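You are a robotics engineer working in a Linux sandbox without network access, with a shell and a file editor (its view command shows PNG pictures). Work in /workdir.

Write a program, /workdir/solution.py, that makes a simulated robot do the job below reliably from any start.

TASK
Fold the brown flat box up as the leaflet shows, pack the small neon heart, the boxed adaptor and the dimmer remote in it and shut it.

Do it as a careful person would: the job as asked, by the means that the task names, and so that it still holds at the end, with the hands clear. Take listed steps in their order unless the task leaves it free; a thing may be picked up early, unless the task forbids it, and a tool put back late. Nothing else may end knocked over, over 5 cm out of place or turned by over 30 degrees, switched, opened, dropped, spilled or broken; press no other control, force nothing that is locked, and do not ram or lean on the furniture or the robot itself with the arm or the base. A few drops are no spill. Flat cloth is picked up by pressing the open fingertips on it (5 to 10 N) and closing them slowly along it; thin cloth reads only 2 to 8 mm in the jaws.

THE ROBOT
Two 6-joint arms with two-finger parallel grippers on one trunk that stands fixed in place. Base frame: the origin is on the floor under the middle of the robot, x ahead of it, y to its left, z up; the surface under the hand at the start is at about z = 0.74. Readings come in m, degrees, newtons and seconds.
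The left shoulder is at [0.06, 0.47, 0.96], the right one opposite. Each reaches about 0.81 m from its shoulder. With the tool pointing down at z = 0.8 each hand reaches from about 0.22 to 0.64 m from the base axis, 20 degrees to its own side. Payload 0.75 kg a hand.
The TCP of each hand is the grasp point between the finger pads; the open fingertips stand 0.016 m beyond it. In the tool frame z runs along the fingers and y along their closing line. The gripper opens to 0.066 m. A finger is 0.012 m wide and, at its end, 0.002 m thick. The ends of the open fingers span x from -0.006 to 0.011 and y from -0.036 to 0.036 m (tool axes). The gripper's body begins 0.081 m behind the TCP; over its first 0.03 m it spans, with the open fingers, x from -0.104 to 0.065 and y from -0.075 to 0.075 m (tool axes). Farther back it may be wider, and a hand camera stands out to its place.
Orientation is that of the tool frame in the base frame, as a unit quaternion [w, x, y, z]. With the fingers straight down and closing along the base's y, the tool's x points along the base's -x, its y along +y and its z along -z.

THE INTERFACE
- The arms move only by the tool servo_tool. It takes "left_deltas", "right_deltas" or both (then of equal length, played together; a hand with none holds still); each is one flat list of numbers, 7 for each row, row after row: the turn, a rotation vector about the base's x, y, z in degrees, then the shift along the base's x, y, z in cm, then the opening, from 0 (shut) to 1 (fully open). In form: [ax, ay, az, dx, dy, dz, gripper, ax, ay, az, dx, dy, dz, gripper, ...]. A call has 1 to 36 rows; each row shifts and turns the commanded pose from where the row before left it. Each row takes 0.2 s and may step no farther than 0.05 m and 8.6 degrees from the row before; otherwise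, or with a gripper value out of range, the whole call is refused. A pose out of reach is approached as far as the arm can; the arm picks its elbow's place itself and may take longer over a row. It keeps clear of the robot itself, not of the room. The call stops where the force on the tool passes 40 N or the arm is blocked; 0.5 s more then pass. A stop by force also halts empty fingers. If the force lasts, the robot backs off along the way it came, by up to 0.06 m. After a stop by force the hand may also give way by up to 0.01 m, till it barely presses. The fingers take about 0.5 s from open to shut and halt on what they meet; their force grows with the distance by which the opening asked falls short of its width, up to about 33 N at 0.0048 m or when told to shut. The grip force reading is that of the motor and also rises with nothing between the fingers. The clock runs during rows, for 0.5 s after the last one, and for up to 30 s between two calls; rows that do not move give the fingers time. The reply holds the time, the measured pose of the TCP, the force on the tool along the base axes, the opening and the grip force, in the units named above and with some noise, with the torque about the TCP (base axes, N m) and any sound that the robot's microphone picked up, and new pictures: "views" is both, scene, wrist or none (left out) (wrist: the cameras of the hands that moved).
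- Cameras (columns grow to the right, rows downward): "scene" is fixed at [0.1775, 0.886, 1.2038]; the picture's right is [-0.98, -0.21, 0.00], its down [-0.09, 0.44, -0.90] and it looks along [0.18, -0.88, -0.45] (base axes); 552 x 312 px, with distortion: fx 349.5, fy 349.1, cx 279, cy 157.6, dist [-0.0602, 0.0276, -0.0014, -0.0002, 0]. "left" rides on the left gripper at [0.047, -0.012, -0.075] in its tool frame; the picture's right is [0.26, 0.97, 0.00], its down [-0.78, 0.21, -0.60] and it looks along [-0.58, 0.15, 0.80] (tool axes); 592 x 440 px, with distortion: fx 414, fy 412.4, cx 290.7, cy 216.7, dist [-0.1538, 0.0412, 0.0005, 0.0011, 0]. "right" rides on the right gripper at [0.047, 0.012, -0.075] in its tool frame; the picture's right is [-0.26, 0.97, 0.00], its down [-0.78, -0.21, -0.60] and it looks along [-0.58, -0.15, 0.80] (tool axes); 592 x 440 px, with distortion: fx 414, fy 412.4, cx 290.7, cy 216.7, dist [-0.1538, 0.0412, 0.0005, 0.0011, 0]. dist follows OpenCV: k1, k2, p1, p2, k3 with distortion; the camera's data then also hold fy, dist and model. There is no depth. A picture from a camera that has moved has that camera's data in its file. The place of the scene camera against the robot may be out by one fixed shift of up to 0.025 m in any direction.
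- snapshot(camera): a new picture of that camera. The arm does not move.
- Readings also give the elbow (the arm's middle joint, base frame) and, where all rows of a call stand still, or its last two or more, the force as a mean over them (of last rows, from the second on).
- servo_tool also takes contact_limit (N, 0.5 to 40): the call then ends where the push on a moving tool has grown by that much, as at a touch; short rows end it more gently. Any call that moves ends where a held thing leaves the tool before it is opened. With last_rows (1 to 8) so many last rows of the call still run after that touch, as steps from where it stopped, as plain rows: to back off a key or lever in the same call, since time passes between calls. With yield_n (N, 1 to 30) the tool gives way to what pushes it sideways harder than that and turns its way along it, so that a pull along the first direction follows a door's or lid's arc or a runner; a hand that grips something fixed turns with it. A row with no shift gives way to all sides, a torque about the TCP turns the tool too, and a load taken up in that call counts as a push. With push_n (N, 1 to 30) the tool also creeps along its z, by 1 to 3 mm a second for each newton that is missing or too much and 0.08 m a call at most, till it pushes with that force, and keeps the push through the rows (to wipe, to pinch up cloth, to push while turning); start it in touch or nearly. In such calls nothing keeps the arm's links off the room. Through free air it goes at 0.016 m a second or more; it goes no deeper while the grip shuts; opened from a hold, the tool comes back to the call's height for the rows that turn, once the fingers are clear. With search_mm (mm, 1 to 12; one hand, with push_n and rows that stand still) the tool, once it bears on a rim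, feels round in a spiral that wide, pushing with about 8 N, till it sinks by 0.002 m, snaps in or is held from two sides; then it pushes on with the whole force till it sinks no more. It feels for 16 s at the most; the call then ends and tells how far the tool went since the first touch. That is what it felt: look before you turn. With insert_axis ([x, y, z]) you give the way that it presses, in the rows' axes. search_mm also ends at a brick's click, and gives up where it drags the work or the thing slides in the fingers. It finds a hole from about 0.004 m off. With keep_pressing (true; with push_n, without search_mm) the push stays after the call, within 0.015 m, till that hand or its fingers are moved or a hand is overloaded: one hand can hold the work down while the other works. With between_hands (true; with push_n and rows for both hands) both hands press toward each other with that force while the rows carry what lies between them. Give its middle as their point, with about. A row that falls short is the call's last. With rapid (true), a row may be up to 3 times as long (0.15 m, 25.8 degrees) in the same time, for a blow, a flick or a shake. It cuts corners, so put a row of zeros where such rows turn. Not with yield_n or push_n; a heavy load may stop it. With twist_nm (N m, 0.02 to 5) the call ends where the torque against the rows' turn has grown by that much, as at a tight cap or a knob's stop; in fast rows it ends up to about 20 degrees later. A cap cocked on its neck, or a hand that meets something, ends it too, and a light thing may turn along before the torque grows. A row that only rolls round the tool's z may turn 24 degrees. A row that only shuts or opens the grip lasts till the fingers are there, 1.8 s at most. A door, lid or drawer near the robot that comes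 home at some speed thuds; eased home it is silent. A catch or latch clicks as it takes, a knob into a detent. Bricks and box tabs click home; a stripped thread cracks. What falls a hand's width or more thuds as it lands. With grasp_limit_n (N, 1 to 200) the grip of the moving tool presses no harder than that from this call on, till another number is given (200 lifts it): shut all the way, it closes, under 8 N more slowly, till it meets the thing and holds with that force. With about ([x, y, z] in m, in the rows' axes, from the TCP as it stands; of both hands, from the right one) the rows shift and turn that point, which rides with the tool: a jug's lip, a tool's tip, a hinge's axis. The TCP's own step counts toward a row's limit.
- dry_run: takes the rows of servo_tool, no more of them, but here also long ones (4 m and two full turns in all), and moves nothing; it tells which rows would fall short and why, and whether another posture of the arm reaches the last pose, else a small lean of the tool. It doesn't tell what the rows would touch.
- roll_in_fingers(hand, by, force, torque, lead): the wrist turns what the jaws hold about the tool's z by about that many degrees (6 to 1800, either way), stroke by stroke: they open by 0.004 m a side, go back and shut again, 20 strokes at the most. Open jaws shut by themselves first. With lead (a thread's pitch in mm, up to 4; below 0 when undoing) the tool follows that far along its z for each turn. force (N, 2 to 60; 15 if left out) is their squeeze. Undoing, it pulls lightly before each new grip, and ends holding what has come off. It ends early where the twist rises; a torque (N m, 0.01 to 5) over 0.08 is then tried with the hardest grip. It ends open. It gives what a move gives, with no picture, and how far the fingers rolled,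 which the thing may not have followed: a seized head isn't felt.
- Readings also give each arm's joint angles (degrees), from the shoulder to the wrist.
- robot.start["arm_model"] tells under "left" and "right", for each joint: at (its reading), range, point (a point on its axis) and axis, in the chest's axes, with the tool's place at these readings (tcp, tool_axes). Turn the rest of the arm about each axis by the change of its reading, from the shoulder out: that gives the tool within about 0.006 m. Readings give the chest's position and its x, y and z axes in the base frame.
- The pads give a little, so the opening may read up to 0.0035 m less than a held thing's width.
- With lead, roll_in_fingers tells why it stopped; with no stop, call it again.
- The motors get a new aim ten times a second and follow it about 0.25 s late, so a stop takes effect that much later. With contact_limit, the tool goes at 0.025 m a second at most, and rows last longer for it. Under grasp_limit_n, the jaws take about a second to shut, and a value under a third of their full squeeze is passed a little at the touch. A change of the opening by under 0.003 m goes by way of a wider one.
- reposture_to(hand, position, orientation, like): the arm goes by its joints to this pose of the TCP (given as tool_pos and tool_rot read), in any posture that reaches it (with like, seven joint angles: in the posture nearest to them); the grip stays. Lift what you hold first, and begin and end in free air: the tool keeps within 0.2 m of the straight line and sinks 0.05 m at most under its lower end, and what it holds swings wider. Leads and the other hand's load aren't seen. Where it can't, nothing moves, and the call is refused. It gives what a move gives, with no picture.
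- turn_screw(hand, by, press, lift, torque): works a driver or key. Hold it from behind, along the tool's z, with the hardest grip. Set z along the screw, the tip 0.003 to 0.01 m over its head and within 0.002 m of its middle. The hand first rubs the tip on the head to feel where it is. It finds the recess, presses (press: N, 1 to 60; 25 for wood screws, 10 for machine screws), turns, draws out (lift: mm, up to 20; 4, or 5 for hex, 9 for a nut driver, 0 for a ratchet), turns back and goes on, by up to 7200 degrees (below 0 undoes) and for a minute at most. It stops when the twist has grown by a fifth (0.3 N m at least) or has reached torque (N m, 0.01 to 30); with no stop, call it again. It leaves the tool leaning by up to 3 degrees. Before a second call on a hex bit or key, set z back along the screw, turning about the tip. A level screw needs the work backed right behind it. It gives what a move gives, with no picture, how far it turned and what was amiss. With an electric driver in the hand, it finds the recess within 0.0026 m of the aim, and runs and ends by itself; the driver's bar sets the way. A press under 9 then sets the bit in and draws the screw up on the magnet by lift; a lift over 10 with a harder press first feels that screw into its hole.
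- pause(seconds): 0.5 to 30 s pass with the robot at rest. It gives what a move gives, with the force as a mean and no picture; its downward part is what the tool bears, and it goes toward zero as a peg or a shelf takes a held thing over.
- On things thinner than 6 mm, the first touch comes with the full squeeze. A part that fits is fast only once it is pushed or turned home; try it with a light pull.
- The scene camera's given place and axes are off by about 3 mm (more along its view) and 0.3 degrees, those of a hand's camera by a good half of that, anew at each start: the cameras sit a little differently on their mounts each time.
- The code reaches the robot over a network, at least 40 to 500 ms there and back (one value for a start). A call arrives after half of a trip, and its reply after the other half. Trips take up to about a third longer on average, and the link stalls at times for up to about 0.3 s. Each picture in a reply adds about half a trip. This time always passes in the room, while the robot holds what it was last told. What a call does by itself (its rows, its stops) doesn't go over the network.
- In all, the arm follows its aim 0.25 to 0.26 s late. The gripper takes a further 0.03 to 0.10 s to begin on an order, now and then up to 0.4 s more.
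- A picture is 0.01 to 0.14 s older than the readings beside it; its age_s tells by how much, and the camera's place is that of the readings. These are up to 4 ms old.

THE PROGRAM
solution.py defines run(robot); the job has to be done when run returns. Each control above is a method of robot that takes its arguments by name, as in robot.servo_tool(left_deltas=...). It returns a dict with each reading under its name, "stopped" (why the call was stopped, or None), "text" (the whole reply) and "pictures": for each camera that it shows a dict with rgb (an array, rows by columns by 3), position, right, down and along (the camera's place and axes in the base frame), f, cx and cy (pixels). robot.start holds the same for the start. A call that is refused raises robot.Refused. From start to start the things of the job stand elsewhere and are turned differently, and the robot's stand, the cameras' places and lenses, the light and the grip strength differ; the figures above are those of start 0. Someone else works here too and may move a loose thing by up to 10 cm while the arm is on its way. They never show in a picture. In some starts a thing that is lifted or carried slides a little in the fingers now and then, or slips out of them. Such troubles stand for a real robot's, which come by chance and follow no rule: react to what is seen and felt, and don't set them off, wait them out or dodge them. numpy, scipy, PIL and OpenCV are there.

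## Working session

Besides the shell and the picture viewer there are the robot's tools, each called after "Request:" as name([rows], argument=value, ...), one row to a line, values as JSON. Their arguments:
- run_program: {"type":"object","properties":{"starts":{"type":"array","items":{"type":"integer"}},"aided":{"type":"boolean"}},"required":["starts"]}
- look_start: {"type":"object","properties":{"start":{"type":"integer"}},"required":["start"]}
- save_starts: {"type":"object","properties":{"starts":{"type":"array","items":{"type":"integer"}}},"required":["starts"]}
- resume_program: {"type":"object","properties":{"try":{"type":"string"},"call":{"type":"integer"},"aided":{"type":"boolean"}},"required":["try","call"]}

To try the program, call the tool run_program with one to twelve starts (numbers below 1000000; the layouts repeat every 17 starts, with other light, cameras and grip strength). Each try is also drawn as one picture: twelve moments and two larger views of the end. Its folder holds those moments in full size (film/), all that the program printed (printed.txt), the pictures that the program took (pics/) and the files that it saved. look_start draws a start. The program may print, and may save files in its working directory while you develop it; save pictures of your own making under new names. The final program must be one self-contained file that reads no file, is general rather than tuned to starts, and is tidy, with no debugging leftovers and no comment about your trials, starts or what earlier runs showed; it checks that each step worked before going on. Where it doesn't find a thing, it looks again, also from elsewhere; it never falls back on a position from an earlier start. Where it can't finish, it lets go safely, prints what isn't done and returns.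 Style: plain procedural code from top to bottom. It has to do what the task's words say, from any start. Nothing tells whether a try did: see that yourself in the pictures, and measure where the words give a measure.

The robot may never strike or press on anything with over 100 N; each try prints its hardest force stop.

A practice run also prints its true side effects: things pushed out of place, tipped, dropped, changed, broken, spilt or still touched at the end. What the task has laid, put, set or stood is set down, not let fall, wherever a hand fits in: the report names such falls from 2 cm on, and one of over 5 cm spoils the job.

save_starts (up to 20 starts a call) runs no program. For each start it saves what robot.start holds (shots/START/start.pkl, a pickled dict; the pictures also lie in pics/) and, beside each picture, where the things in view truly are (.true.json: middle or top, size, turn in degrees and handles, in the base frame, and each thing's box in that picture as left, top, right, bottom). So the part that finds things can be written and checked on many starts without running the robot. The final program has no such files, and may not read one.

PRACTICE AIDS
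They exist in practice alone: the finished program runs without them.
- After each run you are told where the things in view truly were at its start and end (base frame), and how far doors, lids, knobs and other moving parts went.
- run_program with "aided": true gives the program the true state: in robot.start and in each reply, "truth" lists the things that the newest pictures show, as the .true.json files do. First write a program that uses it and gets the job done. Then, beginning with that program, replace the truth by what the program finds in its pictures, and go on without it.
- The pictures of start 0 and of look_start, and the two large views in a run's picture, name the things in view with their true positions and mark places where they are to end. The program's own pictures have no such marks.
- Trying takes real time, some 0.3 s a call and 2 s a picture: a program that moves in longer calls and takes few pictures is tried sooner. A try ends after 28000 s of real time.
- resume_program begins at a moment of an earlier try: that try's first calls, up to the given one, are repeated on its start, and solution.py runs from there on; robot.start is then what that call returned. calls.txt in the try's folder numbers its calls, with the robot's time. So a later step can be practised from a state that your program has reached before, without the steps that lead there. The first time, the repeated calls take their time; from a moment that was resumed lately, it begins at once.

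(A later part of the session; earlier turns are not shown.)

```bash
cd /workdir; cat src/10_head.py src/20_model.py src/30_arms.py
```

```text
"""Fold a flat mailer box, pack three things in it and shut it."""
import re

import cv2
import numpy as np
from scipy.ndimage import map_coordinates
from scipy.spatial.transform import Rotation

MM = 0.001
HANDS = ('left', 'right')
OTHER = {'left': 'right', 'right': 'left'}
UP = np.array([0., 0., 1.])
DOWN = -UP
W = {}  # all that the program knows: readings, arm states and the estimate of the box


class Trouble(Exception):
    """A step that cannot be done."""


def unit(v):
    v = np.asarray(v, float)
    return v / np.linalg.norm(v)


def turn(axis, degrees):
    return spin(unit(axis) * np.radians(degrees))


def spin(vector):
    return cv2.Rodrigues(np.asarray(vector, float))[0]


def unspin(matrix):
    return Rotation.from_matrix(matrix).as_rotvec()


def sin(degrees):
    return np.sin(np.radians(degrees))


def cos(degrees):
    return np.cos(np.radians(degrees))


# ---------------------------------------------------------------- the box
# Box frame: origin on the table under the middle of the floor panel, v towards the lid, u across.
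# Each panel: parent, a point on its crease, the crease's axis and the flat outline (mm).

CARD = 3.0


def mirrored(half):
    return half + [(-u, v) for u, v in reversed(half)]


def make_panels():
    panels = {
        'floor': (None, (0, 0), (1, 0), mirrored([(96.5, -81.7), (96.5, 81.7)])),
        'front': ('floor', (0, -81.7), (-1, 0), mirrored([(96.5, -134.7), (96.5, -81.7)])),
        'top': ('front', (0, -134.7), (-1, 0), mirrored([(93.3, -141.6), (93.6, -134.7)])),
        'inner': ('top', (0, -141.6), (-1, 0), mirrored([(91, -192.8), (93.3, -141.6)])),
        'back': ('floor', (0, 81.7), (1, 0), mirrored([(96.5, 81.7), (96.5, 134.7)])),
        'lid': ('back', (0, 134.7), (1, 0), mirrored([(92.2, 134.7), (92.2, 287.5)])),
        'flap': ('lid', (0, 287.5), (1, 0), mirrored([(87.5, 287.5), (75.6, 333)]))}
    ear = [(99, 78.3), (147.8, 78.3), (147.8, 118.5), (137.8, 138.4), (99, 138.4)]
    wing = [(92.2, 140), (97.9, 141.1), (113, 151.5), (126.3, 169.8), (137.1, 190.8), (137.1, 264), (92.2, 281.8)]
    tab = [(35.5, -192.8), (36.5, -195.8), (69, -195.8), (70, -192.8)]
    side = [(96.5, -78.3), (149.7, -78.3), (149.7, 78.3), (96.5, 78.3)]
    for s, tag in ((1, '+'), (-1, '-')):
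        panels['side' + tag] = ('floor', (96.5 * s, 0), (0, -s), [(u * s, v) for u, v in side][::s])
        panels['front ear' + tag] = ('side' + tag, (0, -78.3), (-1, 0), [(u * s, -v) for u, v in ear][::-s])
        panels['back ear' + tag] = ('side' + tag, (0, 78.3), (1, 0), [(u * s, v) for u, v in ear][::s])
        panels['wing' + tag] = ('lid', (92.2 * s, 0), (0, -s), [(u * s, v) for u, v in wing][::s])
        panels['tab' + tag] = ('inner', (0, -192.8), (-1, 0), [(u * s, v) for u, v in tab][::s])
    return panels


PANELS = make_panels()
CREASES = list(PANELS)[1:]
CORNERS = {name: np.array([(u, v, CARD / 2) for u, v in panel[3]]) * MM for name, panel in PANELS.items()}


def faces(corners):
    """The outward normals of a panel's faces, and their distances from the origin."""
    normals = np.array([unit(np.cross(b - a, UP)) for a, b in zip(corners, np.roll(corners, -1, 0))])
    return np.vstack([normals, UP, -UP]), np.r_[np.sum(normals * corners, 1), CARD * MM, 0]


def rim(corners):
    """Points along the edges of both faces of a panel, and the edges' directions there."""
    points, ways = [], []
    for a, b in zip(corners, np.roll(corners, -1, 0)):
        count = int(np.linalg.norm(b - a) / (4 * MM))
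        for t in (np.arange(count) + 0.5) / count:
            points += [a + (b - a) * t + UP * CARD / 2 * MM * side for side in (-1, 1)]
            ways += [unit(b - a)] * 2
    return np.array(points), np.array(ways)


FACES = {name: faces(corners) for name, corners in CORNERS.items()}
RIMS = {name: rim(corners) for name, corners in CORNERS.items()}

# Layout of the estimate: box x, y, yaw, table height; for each hand its joints' zero errors
# and its camera's mounting error; the creases' angles; the play of the arm in one picture.
BOX, POSE = slice(0, 4), slice(0, 3)
ZEROS = {'left': slice(4, 10), 'right': slice(16, 22)}
MOUNT = {'left': slice(10, 16), 'right': slice(22, 28)}
ANGLE = {name: 28 + i for i, name in enumerate(CREASES)}
PLAY = slice(28 + len(CREASES), 34 + len(CREASES))
SIZE = PLAY.stop


def box_frame():
    return W['x'][[0, 1, 3]], spin(W['x'][2] * UP)


def angle(name):
    return np.degrees(W['x'][ANGLE[name]])


def sided(name, s):
    """The name of the panel of that kind on the side s (1 or -1) of the box."""
    return name + ('+' if s > 0 else '-')


def at(u, v, w):
    """The place in the room of a point given in mm in the box frame."""
    origin, axes = box_frame()
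    return origin + axes @ np.array([u, v, w]) * MM


def in_box(place):
    origin, axes = box_frame()
    return (place - origin) @ axes / MM


def along(u, v, w):
    """The direction in the room of a direction in the box frame."""
    return box_frame()[1] @ unit([u, v, w])


def panel_frames(x):
    """For each panel the rigid motion (matrix, shift) from flat coordinates (m) to the room.
    x is one estimate or a stack of them."""
    frames = {'floor': (Rotation.from_rotvec(x[..., 2:3] * UP).as_matrix(), x[..., [0, 1, 3]])}
    for name in CREASES:
        parent, point, axis, _ = PANELS[name]
        pivot = np.array([*point, CARD / 2]) * MM
        fold = Rotation.from_rotvec(x[..., ANGLE[name], None] * np.array([*axis, 0])).as_matrix()
        matrix, shift = frames[parent]
        frames[name] = (matrix @ fold, shift + (matrix @ (pivot - fold @ pivot)[..., None])[..., 0])
    return frames


def folded(angles):
    """The panels' frames if some creases stood at other angles (degrees)."""
    x = W['x'].copy()
    for name, degrees in angles.items():
        x[ANGLE[name]] = np.radians(degrees)
    return panel_frames(x)


def on(frames, name, u, v, w):
    """The place in the room of a point of a panel, given in mm as it lies in the flat blank."""
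    matrix, shift = frames[name]
    return matrix @ np.array([u, v, w]) * MM + shift

# ---------------------------------------------------------------- the arms

JOINTS = [0, 1, 3, 4, 5, 6]
OPENING = 0.066
TIP = np.array([0.005, 0., 0.0175])  # middle between the fingers' ends, in the tool frame
LEAST = np.radians([-180, -180, 22, -180, -180, -180])  # the elbow is kept from stretching fully
SAG = np.radians([0., -0.3, 1.0, 0., -0.45, 0.])  # how far the joints rest from their aim
STICK = np.radians([0.22, 0.8, 0.55, 0.1, 0.25, 0.35])  # how far they trail it through friction
STIFFNESS = np.degrees([1.5, 2.9, 2.3, 0.8, 2.2, 0.25])  # N m per radian


def read_pose(hand):
    reading = W['reading']
    w, x, y, z = reading[hand + '_tool_rot']
    return np.array(reading[hand + '_tool_pos']), Rotation.from_quat([x, y, z, w]).as_matrix()


def set_up_arms(start):
    chest, axes = np.array(start['chest position']), np.array(start['chest axes'])
    for hand in HANDS:
        model, camera, (tcp, tool) = start['arm_model'][hand], start['pictures'][hand], read_pose(hand)
        view = Rotation.from_matrix(np.column_stack([camera['right'], camera['down'], camera['along']])).as_matrix()
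        joint_axes = np.array(model['axis'])[JOINTS] @ axes
        W[hand] = {
            'home': np.radians(model['at'])[JOINTS], 'range': np.radians(model['range'])[JOINTS],
            'points': chest + np.array(model['point'])[JOINTS] @ axes,
            'axes': joint_axes / np.linalg.norm(joint_axes, axis=1)[:, None],
            'tcp': chest + np.array(model['tcp']) @ axes,
            'tool': Rotation.from_matrix((np.array(model['tool_axes']) @ axes).T).as_matrix(),
            'camera': ((camera['position'] - tcp) @ tool, tool.T @ view), 'white': table_colour(camera), 'grip': 1.0}
        forget_aim(hand)


def forward(hand, q):
    """The TCP's place, the tool's axes and the Jacobian at joint angles q."""
    arm = W[hand]
    matrix, shift, points, axes = np.eye(3), np.zeros(3), [], []
    for point, axis, angle in zip(arm['points'], arm['axes'], q - arm['home']):
        points.append(matrix @ point + shift)
        axes.append(matrix @ axis)
        step = spin(axes[-1] * angle)
        matrix, shift = step @ matrix, step @ (shift - points[-1]) + points[-1]
    tcp = matrix @ arm['tcp'] + shift
    return tcp, matrix @ arm['tool'], np.vstack([np.cross(axes, tcp - np.array(points)).T, np.array(axes).T])


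def inverse(hand, tcp, axes, q):
    """Joint angles near q that reach a pose, and by how much (m) they miss it."""
    weight = np.array([1, 1, 1, 0.1, 0.1, 0.1])
    low, high = W[hand]['range'].T
    low = np.maximum(low, LEAST)
    for _ in range(40):
        place, tool, jacobian = forward(hand, q)
        miss = np.r_[tcp - place, unspin(axes @ tool.T)] * weight
        if np.linalg.norm(miss) < 3e-5:
            break
        jacobian = jacobian * weight[:, None]
        step = np.linalg.solve(jacobian.T @ jacobian + 1e-5 * np.eye(6), jacobian.T @ miss)
        q = np.clip(q + step * min(1, 0.3 / np.abs(step).max()), low + 0.02, high - 0.02)
    return q, np.linalg.norm(miss)


def motor_angles(hand):
    """The joint readings, refined with the finer reading of the tool's pose."""
    q = np.radians(W['reading'][hand + '_joint angles'])[JOINTS]
    place, tool, jacobian = forward(hand, q)
    tcp, axes = read_pose(hand)
    weight = np.array([1, 1, 1, 0.1, 0.1, 0.1])
    jacobian = jacobian * weight[:, None]
    miss = np.r_[tcp - place, unspin(axes @ tool.T)] * weight
    return q + np.linalg.solve(jacobian.T @ jacobian + 3e-3 * np.eye(6), jacobian.T @ miss)


def tip_point(side):
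    """A point on the line between the fingers' ends, so many mm from its middle, in the tool frame."""
    return TIP + [0, side * MM, 0]


def tip_pose(hand, side=0):
    """Where the fingers' ends truly are, and the tool's true axes."""
    tcp, axes, _ = forward(hand, motor_angles(hand) + W['x'][ZEROS[hand]])
    return tcp + axes @ tip_point(side), axes


def width(hand):
    return W['reading'][hand + '_gripper_width'] / MM


def tool_axes(pointing, closing):
    """Tool axes with the fingers along 'pointing' and their closing line near 'closing'."""
    z = unit(pointing)
    x = unit(np.cross(closing, z))
    return np.column_stack([x, np.cross(z, x), z])


def stop(place, axes, gap=None, speed=150, press=None, side=0, swing=False):
    """One waypoint: the tips' place, the tool's axes, the opening (mm), the speed to it (mm/s), the force (N)
    with which the tips press there, which point between the tips is meant, and whether the arm may swing there
    by its joints instead of going straight."""
    return {'place': np.array(place), 'axes': axes, 'gap': gap, 'speed': speed, 'tip': tip_point(side),
            'press': np.zeros(3) if press is None else np.array(press), 'swing': swing}


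def box_stop(u, v, w, pointing=DOWN, closing=(1, 0, 0), **options):
    """A waypoint given in the box frame."""
    return stop(at(u, v, w), tool_axes(along(*pointing), along(*closing)), **options)


def posture(hand, point):
    """Joint angles that reach a waypoint with the forearm upright, or None."""
    tcp = point['place'] - point['axes'] @ point['tip']
    x, y, _ = tcp - 0.15 * point['axes'][:, 2] - W[hand]['points'][0]
    waist = np.degrees(np.arctan2(y, x)) * (-1 if hand == 'left' else 1)
    for roll in (0, 110, -110):
        q, miss = inverse(hand, tcp, point['axes'], np.radians([waist, 25, 95, 0, 60, roll]))
        if miss < 0.001:
            return q
    return None


def straight(hand, q, point, least):
    """The joint angles along a straight way to a waypoint."""
    tcp, axes, _ = forward(hand, q)
    place = tcp + axes @ point['tip']
    shift, twist = point['place'] - place, unspin(point['axes'] @ axes.T)
    pace = point['speed'] * MM * 0.2
    count = int(np.ceil(max(np.linalg.norm(shift) / pace, np.linalg.norm(twist) / min(0.11, pace * 12), least) - 0.02))
    path = []
    for t in np.arange(1, count + 1) / count:
        tool = spin(twist * t) @ axes
        q, miss = inverse(hand, place + shift * t - tool @ point['tip'], tool, q)
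        if miss > 0.004:
            raise Trouble(f'the {hand} hand cannot reach {point["place"].round(3)}')
        path.append(q)
    return path


def swinging(hand, q, point, least):
    """The joint angles along a swing of the joints to a waypoint."""
    goal = posture(hand, point)
    if goal is None:
        raise Trouble(f'the {hand} hand cannot reach {point["place"].round(3)}')
    rates = [forward(hand, q + (goal - q) * t)[2] @ (goal - q) for t in (0, 0.5, 1)]
    count = int(np.ceil(max(least, *(max(np.linalg.norm(r[:3]) / 0.04, np.linalg.norm(r[3:]) / 0.135) for r in rates))))
    return [q + (goal - q) * t for t in np.arange(1, count + 1) / count]


def plan(hand, stops):
    """Cut a path into rows: the motors' angles, the opening and the force for each."""
    arm = W[hand]
    zeros = W['x'][ZEROS[hand]]
    q, grip, press, rows = arm['goal'] + zeros, arm['grip'], arm['press'], []
    for point in stops:
        new_grip = grip if point['gap'] is None else min(1.0, point['gap'] * MM / OPENING)
        least = max(abs(new_grip - grip) / 0.5, np.linalg.norm(point['press'] - press) / 6, 0.5)
        path = (swinging if point['swing'] else straight)(hand, q, point, least)
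        for t, q in zip(np.arange(1, len(path) + 1) / len(path), path):
            rows.append((q - zeros, grip + (new_grip - grip) * t, press + (point['press'] - press) * t, point['tip']))
        grip, press = new_grip, point['press']
    return rows


def deltas(hand, rows):
    """Turn planned rows into servo_tool's rows, leading each joint by its sag and friction."""
    arm = W[hand]
    before, out = arm['goal'], []
    for q, grip, press, tip in rows:
        arm['lead'] = np.clip(arm['lead'] + 6 * (q - before), -STICK, STICK)
        _, axes, jacobian = forward(hand, q)
        torques = jacobian.T @ np.r_[press, np.cross(axes @ tip, press)]
        tcp, axes, _ = forward(hand, q + arm['lead'] - SAG + torques / STIFFNESS)
        shift, swing = tcp - arm['aim'][0], unspin(axes @ arm['aim'][1].T)
        part = min(1, 0.049 / max(np.linalg.norm(shift), 1e-9), np.radians(8.5) / max(np.linalg.norm(swing), 1e-9))
        arm['aim'] = (arm['aim'][0] + shift * part, spin(swing * part) @ arm['aim'][1])
        out += [*np.degrees(swing * part), *(shift * part * 100), grip]
        before = q
        arm.update(goal=q, grip=grip, press=press)
    return [float(value) for value in out]


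def forget_aim(hand):
    """After a stop the robot goes on from where the arm stands."""
    W[hand].update(aim=read_pose(hand), goal=motor_angles(hand), lead=SAG.copy(), press=np.zeros(3))


def listen(reading):
    W['reading'] = reading
    W['clicks'] += sum(line.count('click') for line in reading['text'].splitlines() if line.startswith('heard'))


def wait(seconds):
    listen(W['robot'].pause(seconds=seconds))


def work(hand, *stops, **options):
    """Follow a path on which the hand may touch things."""
    rows, first = plan(hand, stops), 0
    while first < len(rows):
        listen(W['robot'].servo_tool(**{hand + '_deltas': deltas(hand, rows[first:first + 36])}, **options))
        debug_call(hand)
        text = W['reading']['text']
        if not W['reading']['stopped'] and 'out of reach' not in text:
            first += 36
            continue
        forget_aim(hand)
        left_tool = re.search(r'stopped in row (\d+).*held thing left', text)
        if not left_tool:
            raise Trouble(f'the {hand} hand was stopped ({W["reading"]["stopped"] or "out of reach"})')
        first += max(1, int(left_tool[1]) - 1)


def go(hand, *stops, **options):
    """Follow a path that ends in free air, so that what the hand misses its goal by is an error of the aim."""
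    work(hand, *stops, **options)
    arm, q = W[hand], motor_angles(hand)
    arm.update(aim=forward(hand, q + arm['lead'] - SAG)[:2], goal=q)


def set_jaws(hand, gap, **options):
    """Open or shut the jaws and leave the arm as it is."""
    tcp, axes, _ = forward(hand, W[hand]['goal'] + W['x'][ZEROS[hand]])
    work(hand, *[stop(tcp + axes @ TIP, axes, gap, press=W[hand]['press'])] * 2, **options)


def miss(hand, point):
    """How far (mm, along the room's axes) the tips are from a waypoint."""
    place, axes = tip_pose(hand)
    return (place + axes @ (point['tip'] - TIP) - point['place']) / MM


def settle(hand, point, within=1.5):
    """Go to a waypoint in free air and correct till the tips are within so many mm of it, sideways."""
    for _ in range(4):
        go(hand, point)
        if np.linalg.norm(miss(hand, point)[:2]) < within:
            break


def enter(hand, point, within=6):
    """Move the fingers in beside something, and make sure that they have not landed on it."""
    work(hand, point)
    if abs(miss(hand, point) @ point['axes'][:, 2]) > within:
        raise Trouble(f'the {hand} hand has landed on something')


def stay(hand):
    """Let the next path begin where the hand has got to."""
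    W[hand]['goal'] = motor_angles(hand)


def touched(hand, side, way, point, spread):
    """Correct the estimate: a fingertip touches a plane of the box frame, given by its normal and a point."""
    q = motor_angles(hand)
    tcp, axes, jacobian = forward(hand, q + W['x'][ZEROS[hand]])
    lever = axes @ tip_point(side)
    slope = np.zeros(SIZE)
    slope[ZEROS[hand]] = np.r_[way, np.cross(lever, way)] @ jacobian
    slope[BOX] = -way[0], -way[1], -np.cross(tcp + lever - box_frame()[0], way)[2], -way[2]
    gain = W['P'] @ slope / (slope @ W['P'] @ slope + (spread * MM) ** 2)
    W['x'] = W['x'] + gain * (way @ (point - tcp - lever))
    W['P'] = W['P'] - np.outer(gain, slope @ W['P'])
```

```bash
cd /workdir; cat src/40_see.py src/45_look.py
```

```text
# ---------------------------------------------------------------- seeing the box

# The open fingers in the left camera's picture, in focal lengths from its middle.
FINGERS = np.array([[(-0.75, -0.30), (-0.295, -0.33), (-0.295, -0.19), (-0.66, 0.56), (-0.75, 0.56)],
                    [(0.325, -0.165), (0.75, 0.085), (0.75, 0.56), (0.37, 0.56), (0.27, -0.09)]])
MAP_CORNER, MAP_CELL, MAP_SHAPE = np.array([0.05, -0.25]), 0.003, (300, 250)
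DICE = np.random.default_rng(0)


def set_up_estimate():
    W['x'] = np.zeros(SIZE)
    W['x'][BOX] = 0.38, 0.17, 0, 0.74
    spread = np.full(SIZE, 1e-4)
    spread[3] = 0.001
    for hand in HANDS:
        spread[ZEROS[hand]] = np.radians([1.0, 0.6, 0.8, 2.2, 2.2, 2.2])
        spread[MOUNT[hand]] = [0.0015, 0.0015, 0.0025] + [0.003] * 3
    W['P'] = np.diag(spread ** 2)


def doubt(index, spread):
    """Widen the estimate's spread of some values, as after a thing was touched."""
    index = np.arange(SIZE)[index]
    W['P'][index, index] += np.square(spread)


def table_colour(picture):
    """The colour that the pale table has in a camera."""
    rgb = picture['rgb'][::4, ::4].reshape(-1, 3).astype('f4') + 8
    pale = (rgb.min(1) > 110) & (rgb.max(1) < 1.35 * rgb.min(1))
    return np.median(rgb[pale], 0) if pale.sum() > 200 else np.full(3, 180, 'f4')


def take_picture(hand):
    """A hand camera's picture with the arm's state, its colours relative to the table's and its free part."""
    picture = dict(W['robot'].snapshot(camera=hand)['pictures'][hand], hand=hand, q=motor_angles(hand))
    debug_picture(picture)
    return develop(picture)


def develop(picture):
    hand = picture['hand']
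    colour = (cv2.GaussianBlur(picture['rgb'].astype('f4'), (0, 0), 0.7) + 8) / W[hand]['white']
    free = np.ones(colour.shape[:2], 'u1')
    for finger in FINGERS * [1 if hand == 'left' else -1, 1]:
        cv2.fillConvexPoly(free, (finger * picture['f'] + [picture['cx'], picture['cy']]).astype('i4'), 0)
    picture.update(colour=colour, free=free, card=card_evidence(colour) * free)
    return picture


def card_evidence(colour):
    """For each pixel 1 if it shows brown card, -1 if something else, 0 if it is too dark or too red to tell."""
    red, green, blue = np.moveaxis(colour, -1, 0)
    tint, light = np.log((red + green) / (2 * blue)), colour.mean(2)
    unclear = (light < 0.2) | ((light < 0.4) & (tint < 0.3)) | (np.log(red / green) > 0.13 + 0.4 * np.abs(tint))
    unclear = cv2.dilate(cv2.morphologyEx(unclear.astype('u1'), cv2.MORPH_OPEN, np.ones((7, 7))), np.ones((7, 7)))
    return np.clip((tint - 0.16) / 0.09, -1, 1) * (1 - unclear)


def camera_pose(picture, x):
    """The camera's place and axes, and their derivative (shift, turn) by the estimate."""
    hand = picture['hand']
    tcp, axes, jacobian = forward(hand, picture['q'] + x[ZEROS[hand]] + x[PLAY])
    mount = x[MOUNT[hand]]
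    place = tcp + axes @ (W[hand]['camera'][0] + mount[:3])
    view = axes @ spin(mount[3:]) @ W[hand]['camera'][1]
    slope = np.zeros((6, SIZE))
    jacobian[:3] += np.cross(jacobian[3:].T, place - tcp).T
    slope[:, ZEROS[hand]] = slope[:, PLAY] = jacobian
    slope[:, MOUNT[hand]] = np.kron(np.eye(2), axes)
    return place, view, slope


def project(picture, place, view, points):
    """Pixels of points, and whether they lie in the picture."""
    local = (points - place) @ view
    depth = np.maximum(local[..., 2], 1e-3)
    a, b = local[..., 0] / depth, local[..., 1] / depth
    k1, k2, p1, p2 = picture['dist'][:4]
    r2 = a * a + b * b
    bend = 1 + k1 * r2 + k2 * r2 * r2
    column = picture['f'] * (a * bend + 2 * p1 * a * b + p2 * (r2 + 2 * a * a)) + picture['cx']
    row = picture['fy'] * (b * bend + p1 * (r2 + 2 * b * b) + 2 * p2 * a * b) + picture['cy']
    rows, columns = picture['rgb'].shape[:2]
    seen = (local[..., 2] > 0.02) & (r2 < 1.5) & (column > 2) & (column < columns - 3) & (row > 2) & (row < rows - 3)
    return np.stack([column, row], -1), seen


def from_above(picture, image, corner, cell, shape, height=0.0):
    """An image of the picture laid on a level plane so high over the table: columns along x, rows along y."""
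    place, view, _ = camera_pose(picture, W['x'])
    rows, columns = np.indices(shape)
    points = np.stack([corner[0] + columns * cell, corner[1] + rows * cell, np.full(shape, W['x'][3] + height)], -1)
    pixels, seen = project(picture, place, view, points)
    pixels[~seen] = -10
    return cv2.remap(image.astype('f4'), pixels.astype('f4'), None, cv2.INTER_LINEAR)


def cover(picture, evidence, guesses):
    """For each guess of the estimate, the sum of the evidence that the box's outline would cover."""
    place = camera_pose(picture, W['x'])[0]
    shadows = []
    for name, (matrix, shift) in panel_frames(guesses).items():
        points = np.swapaxes(matrix @ CORNERS[name].T, 1, 2) + shift[:, None] - place
        scale = (place[2] - W['x'][3]) / np.maximum(-points[..., 2:], 0.01)
        shadows.append(np.round((place[:2] + points[..., :2] * scale - MAP_CORNER) / MAP_CELL * 4).astype('i4'))
    sums = []
    for polygons in zip(*shadows):
        mask = np.zeros(MAP_SHAPE, 'u1')
        for polygon in polygons:
            cv2.fillConvexPoly(mask, polygon, 1, shift=2)
        sums.append(cv2.mean(evidence, mask)[0] * cv2.countNonZero(mask))
    return np.array(sums)


def search_box(pictures, low, high):
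    """The estimate between two bounds whose outline covers the most card and the least else."""
    maps = [from_above(picture, picture['card'], MAP_CORNER, MAP_CELL, MAP_SHAPE) for picture in pictures]
    guesses, best = DICE.uniform(low, high, (1500, SIZE)), np.zeros((0, SIZE))
    for width_left in 0.15 * 0.7 ** np.arange(8):
        guesses = np.vstack([best, guesses])
        scores = sum(cover(picture, evidence, guesses) for picture, evidence in zip(pictures, maps))
        best = guesses[np.argsort(-scores)[:15]]
        blend = best[DICE.integers(15, size=(3, 200))]
        guesses = blend[0] + 0.5 * (blend[1] - blend[2]) + DICE.normal(size=(200, SIZE)) * width_left * (high - low) / 2
        guesses = np.clip(guesses, low, high)
    return best[0]


def hits_box(frames, place, points):
    """Whether the rays from a place through points meet any panel."""
    hit = np.zeros(len(points), bool)
    for name, (matrix, shift) in frames.items():
        normals, limits = FACES[name]
        room = limits - normals @ ((place - shift) @ matrix)
        rate = (points - place) @ matrix @ normals.T + 1e-12
        enter, leave = np.where(rate < 0, room / rate, 0).max(1), np.where(rate > 0, room / rate, 1e9).min(1)
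        hit |= enter < leave
    return hit


def silhouette(x, place):
    """Points on the box's outline as seen from a place, the outward direction at each,
    and how each moves with the estimate."""
    frames = panel_frames(x)
    points, ways, slopes = [], [], []
    for name, (matrix, shift) in frames.items():
        rim = RIMS[name][0] @ matrix.T + shift
        slope = np.zeros((len(rim), 3, SIZE))
        slope[:, :, [0, 1, 3]] = np.eye(3)
        slope[:, :, 2] = np.cross(UP, rim - frames['floor'][1])
        points.append(rim)
        ways.append(RIMS[name][1] @ matrix.T)
        slopes.append(slope)
        while name != 'floor':
            parent, point, axis, _ = PANELS[name]
            matrix, shift = frames[parent]
            pivot = matrix @ np.array([*point, CARD / 2]) * MM + shift
            slope[:, :, ANGLE[name]] = np.cross(matrix @ [*axis, 0], rim - pivot)
            name = parent
    points, slopes = np.vstack(points), np.vstack(slopes)
    aside = np.cross(np.vstack(ways), points - place)
    aside /= np.linalg.norm(aside, axis=1)[:, None] + 1e-12
    aside *= np.where(hits_box(frames, place, points + aside * 0.2 * MM), -1, 1)[:, None]
    for distance in (0.2, 2, 4):
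        free = ~hits_box(frames, place, points + aside * distance * MM)
        points, aside, slopes = points[free], aside[free], slopes[free]
    return points, aside, slopes


def sample(image, pixels):
    return map_coordinates(image, [pixels[..., 1], pixels[..., 0]], order=1)


def outline_misses(picture, x, reach):
    """By how many pixels the card's edges in the picture lie off the expected outline (nan where there is none
    within reach), and how that outline moves with the estimate."""
    place, view, camera_slope = camera_pose(picture, x)
    points, aside, slopes = silhouette(x, place)
    pixels, seen = project(picture, place, view, points)
    points, aside, slopes, pixels = points[seen], aside[seen], slopes[seen], pixels[seen]
    gradient = np.stack([project(picture, place, view, points + e * 1e-5)[0] - pixels for e in np.eye(3)], -1) / 1e-5
    tangent = np.einsum('nij,nj->ni', gradient, np.cross(points - place, aside))
    normal = np.c_[-tangent[:, 1], tangent[:, 0]] / (np.linalg.norm(tangent, axis=1)[:, None] + 1e-9)
    normal *= np.sign(np.einsum('ni,nij,nj->n', normal, gradient, aside))[:, None]
    steps = np.arange(-reach - 3, reach + 3.1)
    profile = sample(picture['card'], pixels[:, None] + normal[:, None] * steps[:, None])
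    inside, outside = profile[:, 2:-3], profile[:, 3:-2]
    crossing = (inside > 0) & (outside <= 0) & (profile[:, :-5] > 0.3) & (profile[:, 5:] < -0.3)
    offsets = np.where(crossing, steps[2:-3] + inside / np.maximum(inside - outside, 1e-6), 1e3)
    misses = offsets[np.arange(len(offsets)), np.abs(offsets).argmin(1)]
    clear = np.all(profile[:, reach:reach + 7] != 0, 1)
    pull = np.einsum('ni,nij->nj', normal, gradient)
    rows = np.einsum('ni,nij->nj', pull, slopes) - np.c_[pull, np.cross(points - place, pull)] @ camera_slope
    return np.where(misses < 1e3, misses, np.nan)[clear], rows[clear]


def fit_box(picture, x):
    """Correct the estimate by the box's outline in a picture, beginning at x. Tells whether they agree."""
    W['x'][PLAY] = 0
    W['P'][PLAY] = W['P'][:, PLAY] = 0
    doubt(PLAY, np.radians(0.07))
    prior, firmness = W['x'], np.linalg.inv(W['P'])
    for reach in (40, 30, 20, 12, 8, 5, 3, 3):
        misses, rows = outline_misses(picture, x, reach)
        found = np.isfinite(misses)
        rows, offsets, step, noise = rows[found], misses[found], np.zeros(SIZE), max(0.6, reach / 8)
        for k in range(6):
            weight = 1 / (1 + ((offsets - rows @ step) / (noise * (1 + 8 / (1 + k * k)))) ** 2) / (3 * noise) ** 2
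            total = firmness + rows.T @ (rows * weight[:, None])
            step = np.linalg.solve(total, rows.T @ (weight * offsets) + firmness @ (prior - x))
        x = x + step
    share = np.sum(np.abs(offsets - rows @ step) < 2) / max(len(misses), 1)
    debug_fit(picture, len(misses), share, x)
    if share < 0.7 or len(misses) < 30:
        return False
    W['x'], W['P'] = x, np.linalg.inv(total)
    return True


# ---------------------------------------------------------------- looking and getting about

PARKING = {'left': [0.33, 0.42, 0.98], 'right': [0.33, -0.25, 0.98]}


def spread(index):
    return np.sqrt(np.diag(W['P'])[index])


def expect(name, degrees, give_or_take):
    """Set what a crease's angle should be after it was worked on."""
    index = ANGLE[name]
    W['x'][index] = np.radians(degrees)
    W['P'][index] = W['P'][:, index] = 0
    doubt(index, np.radians(give_or_take))


def shaken(*names, by=4):
    """Allow for some creases having given way a little."""
    for name in names:
        doubt(ANGLE[name], np.radians(by))


def locate(picture):
    """Correct the estimate by a picture; if the box is not about where it should be, search more widely."""
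    span = np.zeros(SIZE)
    span[list(ANGLE.values())] = 2.5 * spread(list(ANGLE.values()))
    span[POSE] = 2.5 * spread(POSE) + spread(ZEROS[picture['hand']]).max() * np.array([1, 1, 3])
    if fit_box(picture, search_box([picture], W['x'] - span, W['x'] + span)):
        return True
    before, span[POSE] = W['P'].copy(), (0.12, 0.12, 0.7)
    doubt(POSE, span[POSE] / 2)
    if fit_box(picture, search_box([picture], W['x'] - span, W['x'] + span)):
        return True
    W['P'] = before
    return False


def well_known(names):
    """Whether the box's place and the named creases are known well enough, the arms' own errors aside."""
    index = [0, 1, 2, *ANGLE.values()]
    spreads = dict(zip(index, np.sqrt(np.diag(np.linalg.inv(np.linalg.inv(W['P'])[np.ix_(index, index)])))))
    limits = {0: 0.0015, 1: 0.002, 2: 0.012, **{ANGLE[name]: 0.05 for name in names}}
    return all(spreads[i] < limit for i, limit in limits.items())


def look(hand, views, *names):
    """Measure the box's place and the named creases anew, from as many of the views as it takes.
    A view is the tips' place in the box frame, and may add the tool's pointing and closing directions."""
    make_way_for(hand)
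    doubt(POSE, [0.012, 0.012, 0.06])
    for view in views + views:
        before, point = box_frame()[0], box_stop(*view, gap=66, swing=True)
        if posture(hand, point) is None:
            continue
        go(hand, point, grasp_limit_n=200)
        if locate(take_picture(hand)) and np.linalg.norm(box_frame()[0] - before) < 0.04:
            if well_known(names):
                debug_look(names)
                return
    raise Trouble('the box cannot be made out')


def back_off(hand, distance=80):
    """Open the jaws a little and draw the fingers straight back, giving way to the other hand if need be."""
    stay(hand)
    place, axes = tip_pose(hand)
    work(hand, stop(place, axes, min(66, width(hand) + 14)), grasp_limit_n=200)
    back, aside = -axes[:, 2] * distance * MM, unit((place - tip_pose(OTHER[hand])[0]) * [1, 1, 0]) * 0.05
    for step in (back, back / 2 + aside, back / 2, aside):
        try:
            go(hand, stop(place + step, axes, speed=80))
            return
        except Trouble:
            stay(hand)
    raise Trouble(f'the {hand} hand cannot be drawn back')


def park(hand):
    """Take a hand up and away from the work."""
    if np.linalg.norm(tip_pose(hand)[0] - PARKING[hand]) > 0.03:
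        if tip_pose(hand)[0][2] < at(0, 0, 100)[2]:
            back_off(hand, 100)
        go(hand, stop(PARKING[hand], tool_axes(DOWN, [0, 1, 0]), 66, swing=True), grasp_limit_n=200)


def make_way_for(hand):
    """Park the other hand unless it holds or presses something."""
    other = OTHER[hand]
    if W[other]['grip'] > 0 and not W[other]['press'].any():
        park(other)


def attempt(step, *arguments, tries=3):
    """Do a step; where it goes wrong, let go, take both hands away and begin it again."""
    for tries_left in reversed(range(tries)):
        try:
            return step(*arguments)
        except Trouble as trouble:
            if not tries_left:
                raise
            print('Once more, because', trouble)
            clear_hands()


def clear_hands():
    """Let go and park both hands; where one is in the other's way, the other goes first."""
    waiting = sorted(HANDS, key=lambda hand: -tip_pose(hand)[0][2])
    for _ in range(5):
        hand = waiting.pop(0)
        try:
            back_off(hand)
            park(hand)
        except Trouble:
            waiting.append(hand)
        if not waiting:
            return
    raise Trouble('the hands cannot be taken away')


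def press_on(hand, place, axes, force, gap, height=100):
    """Set the fingertips down on a place from so many mm above it, and press."""
    go(hand, stop(place + UP * height * MM, axes, gap, swing=True))
    settle(hand, stop(place + UP * 0.018, axes, speed=120), 2)
    work(hand, stop(place - UP * 0.003, axes, speed=25))
    stay(hand)
    place = tip_pose(hand)[0]
    work(hand, stop(place, axes, press=DOWN * force))
    return place


def lift_off(hand, height=90):
    stay(hand)
    place, axes = tip_pose(hand)
    go(hand, stop(place + UP * 0.015, axes, speed=50), stop(place + UP * height * MM, axes))


def find_blank():
    """Find the flat blank from high above, looking from more places if need be."""
    park('right')
    low, high = W['x'].copy(), W['x'].copy()
    low[POSE], high[POSE] = (0.2, -0.02, -1.1), (0.62, 0.36, 1.1)
    doubt(POSE, [0.2, 0.2, 1])
    for x, near, far in ((0.38, 0.2, 0.4), (0.46, 0.27, 0.45), (0.3, 0.1, 0.33)):
        pictures = []
        for y in (near, far):
            go('left', stop([x, y, 1.0], tool_axes(DOWN, [1, 0, 0]), 66, swing=True))
            pictures.append(take_picture('left'))
        guess = search_box(pictures, low, high)
        if fit_box(pictures[0], guess) and locate(pictures[1]):
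            return
    raise Trouble('the flat box cannot be found')


def calibrate(hand, views):
    """Learn the errors of an arm's readings by seeing the box from several sides.
    A view is the tips' place from the box's middle (mm) and the tool's directions, all along the room's axes."""
    doubt(POSE, [0.002, 0.002, 0.004])
    good = 0
    for *place, pointing, closing in views:
        go(hand, stop(box_frame()[0] + np.array(place) * MM, tool_axes(pointing, closing), 66, swing=True))
        good += locate(take_picture(hand))
    debug_look(())
    if good < len(views) - 2:
        raise Trouble(f'the {hand} camera does not make out the box')


def drag_blank():
    """Slide the flat blank to where the left hand reaches its far side."""
    for _ in range(4):
        farthest = max((CORNERS[name] @ matrix[0] + shift[0]).max() for name, (matrix, shift) in panel_frames(W['x']).items())
        x, y = W['x'][:2]
        shift = np.array([min(np.clip(x, 0.33, 0.36) - x, max(0, 0.53 - farthest)), max(0, 0.22 - y), 0])
        if np.linalg.norm(shift) < 0.025:
            return
        axes = tool_axes(DOWN, [0, 1, 0])
        place = press_on('left', at(np.clip((0.36 - x) / MM, -30, 30), 60, CARD), axes, 14, 30)
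        work('left', stop(place + shift, axes, speed=60, press=DOWN * 16 + 6 * unit(shift)))
        W['x'][:2] += (tip_pose('left')[0] - place)[:2]
        lift_off('left')
        doubt(POSE, [0.015, 0.015, 0.1])
        go('left', stop(at(0, 0, 0) + [0.01, 0.03, 0.22], tool_axes(DOWN, [1, 0, 0]), 66, swing=True))
        if not locate(take_picture('left')):
            find_blank()
    raise Trouble('the flat box does not slide')
```

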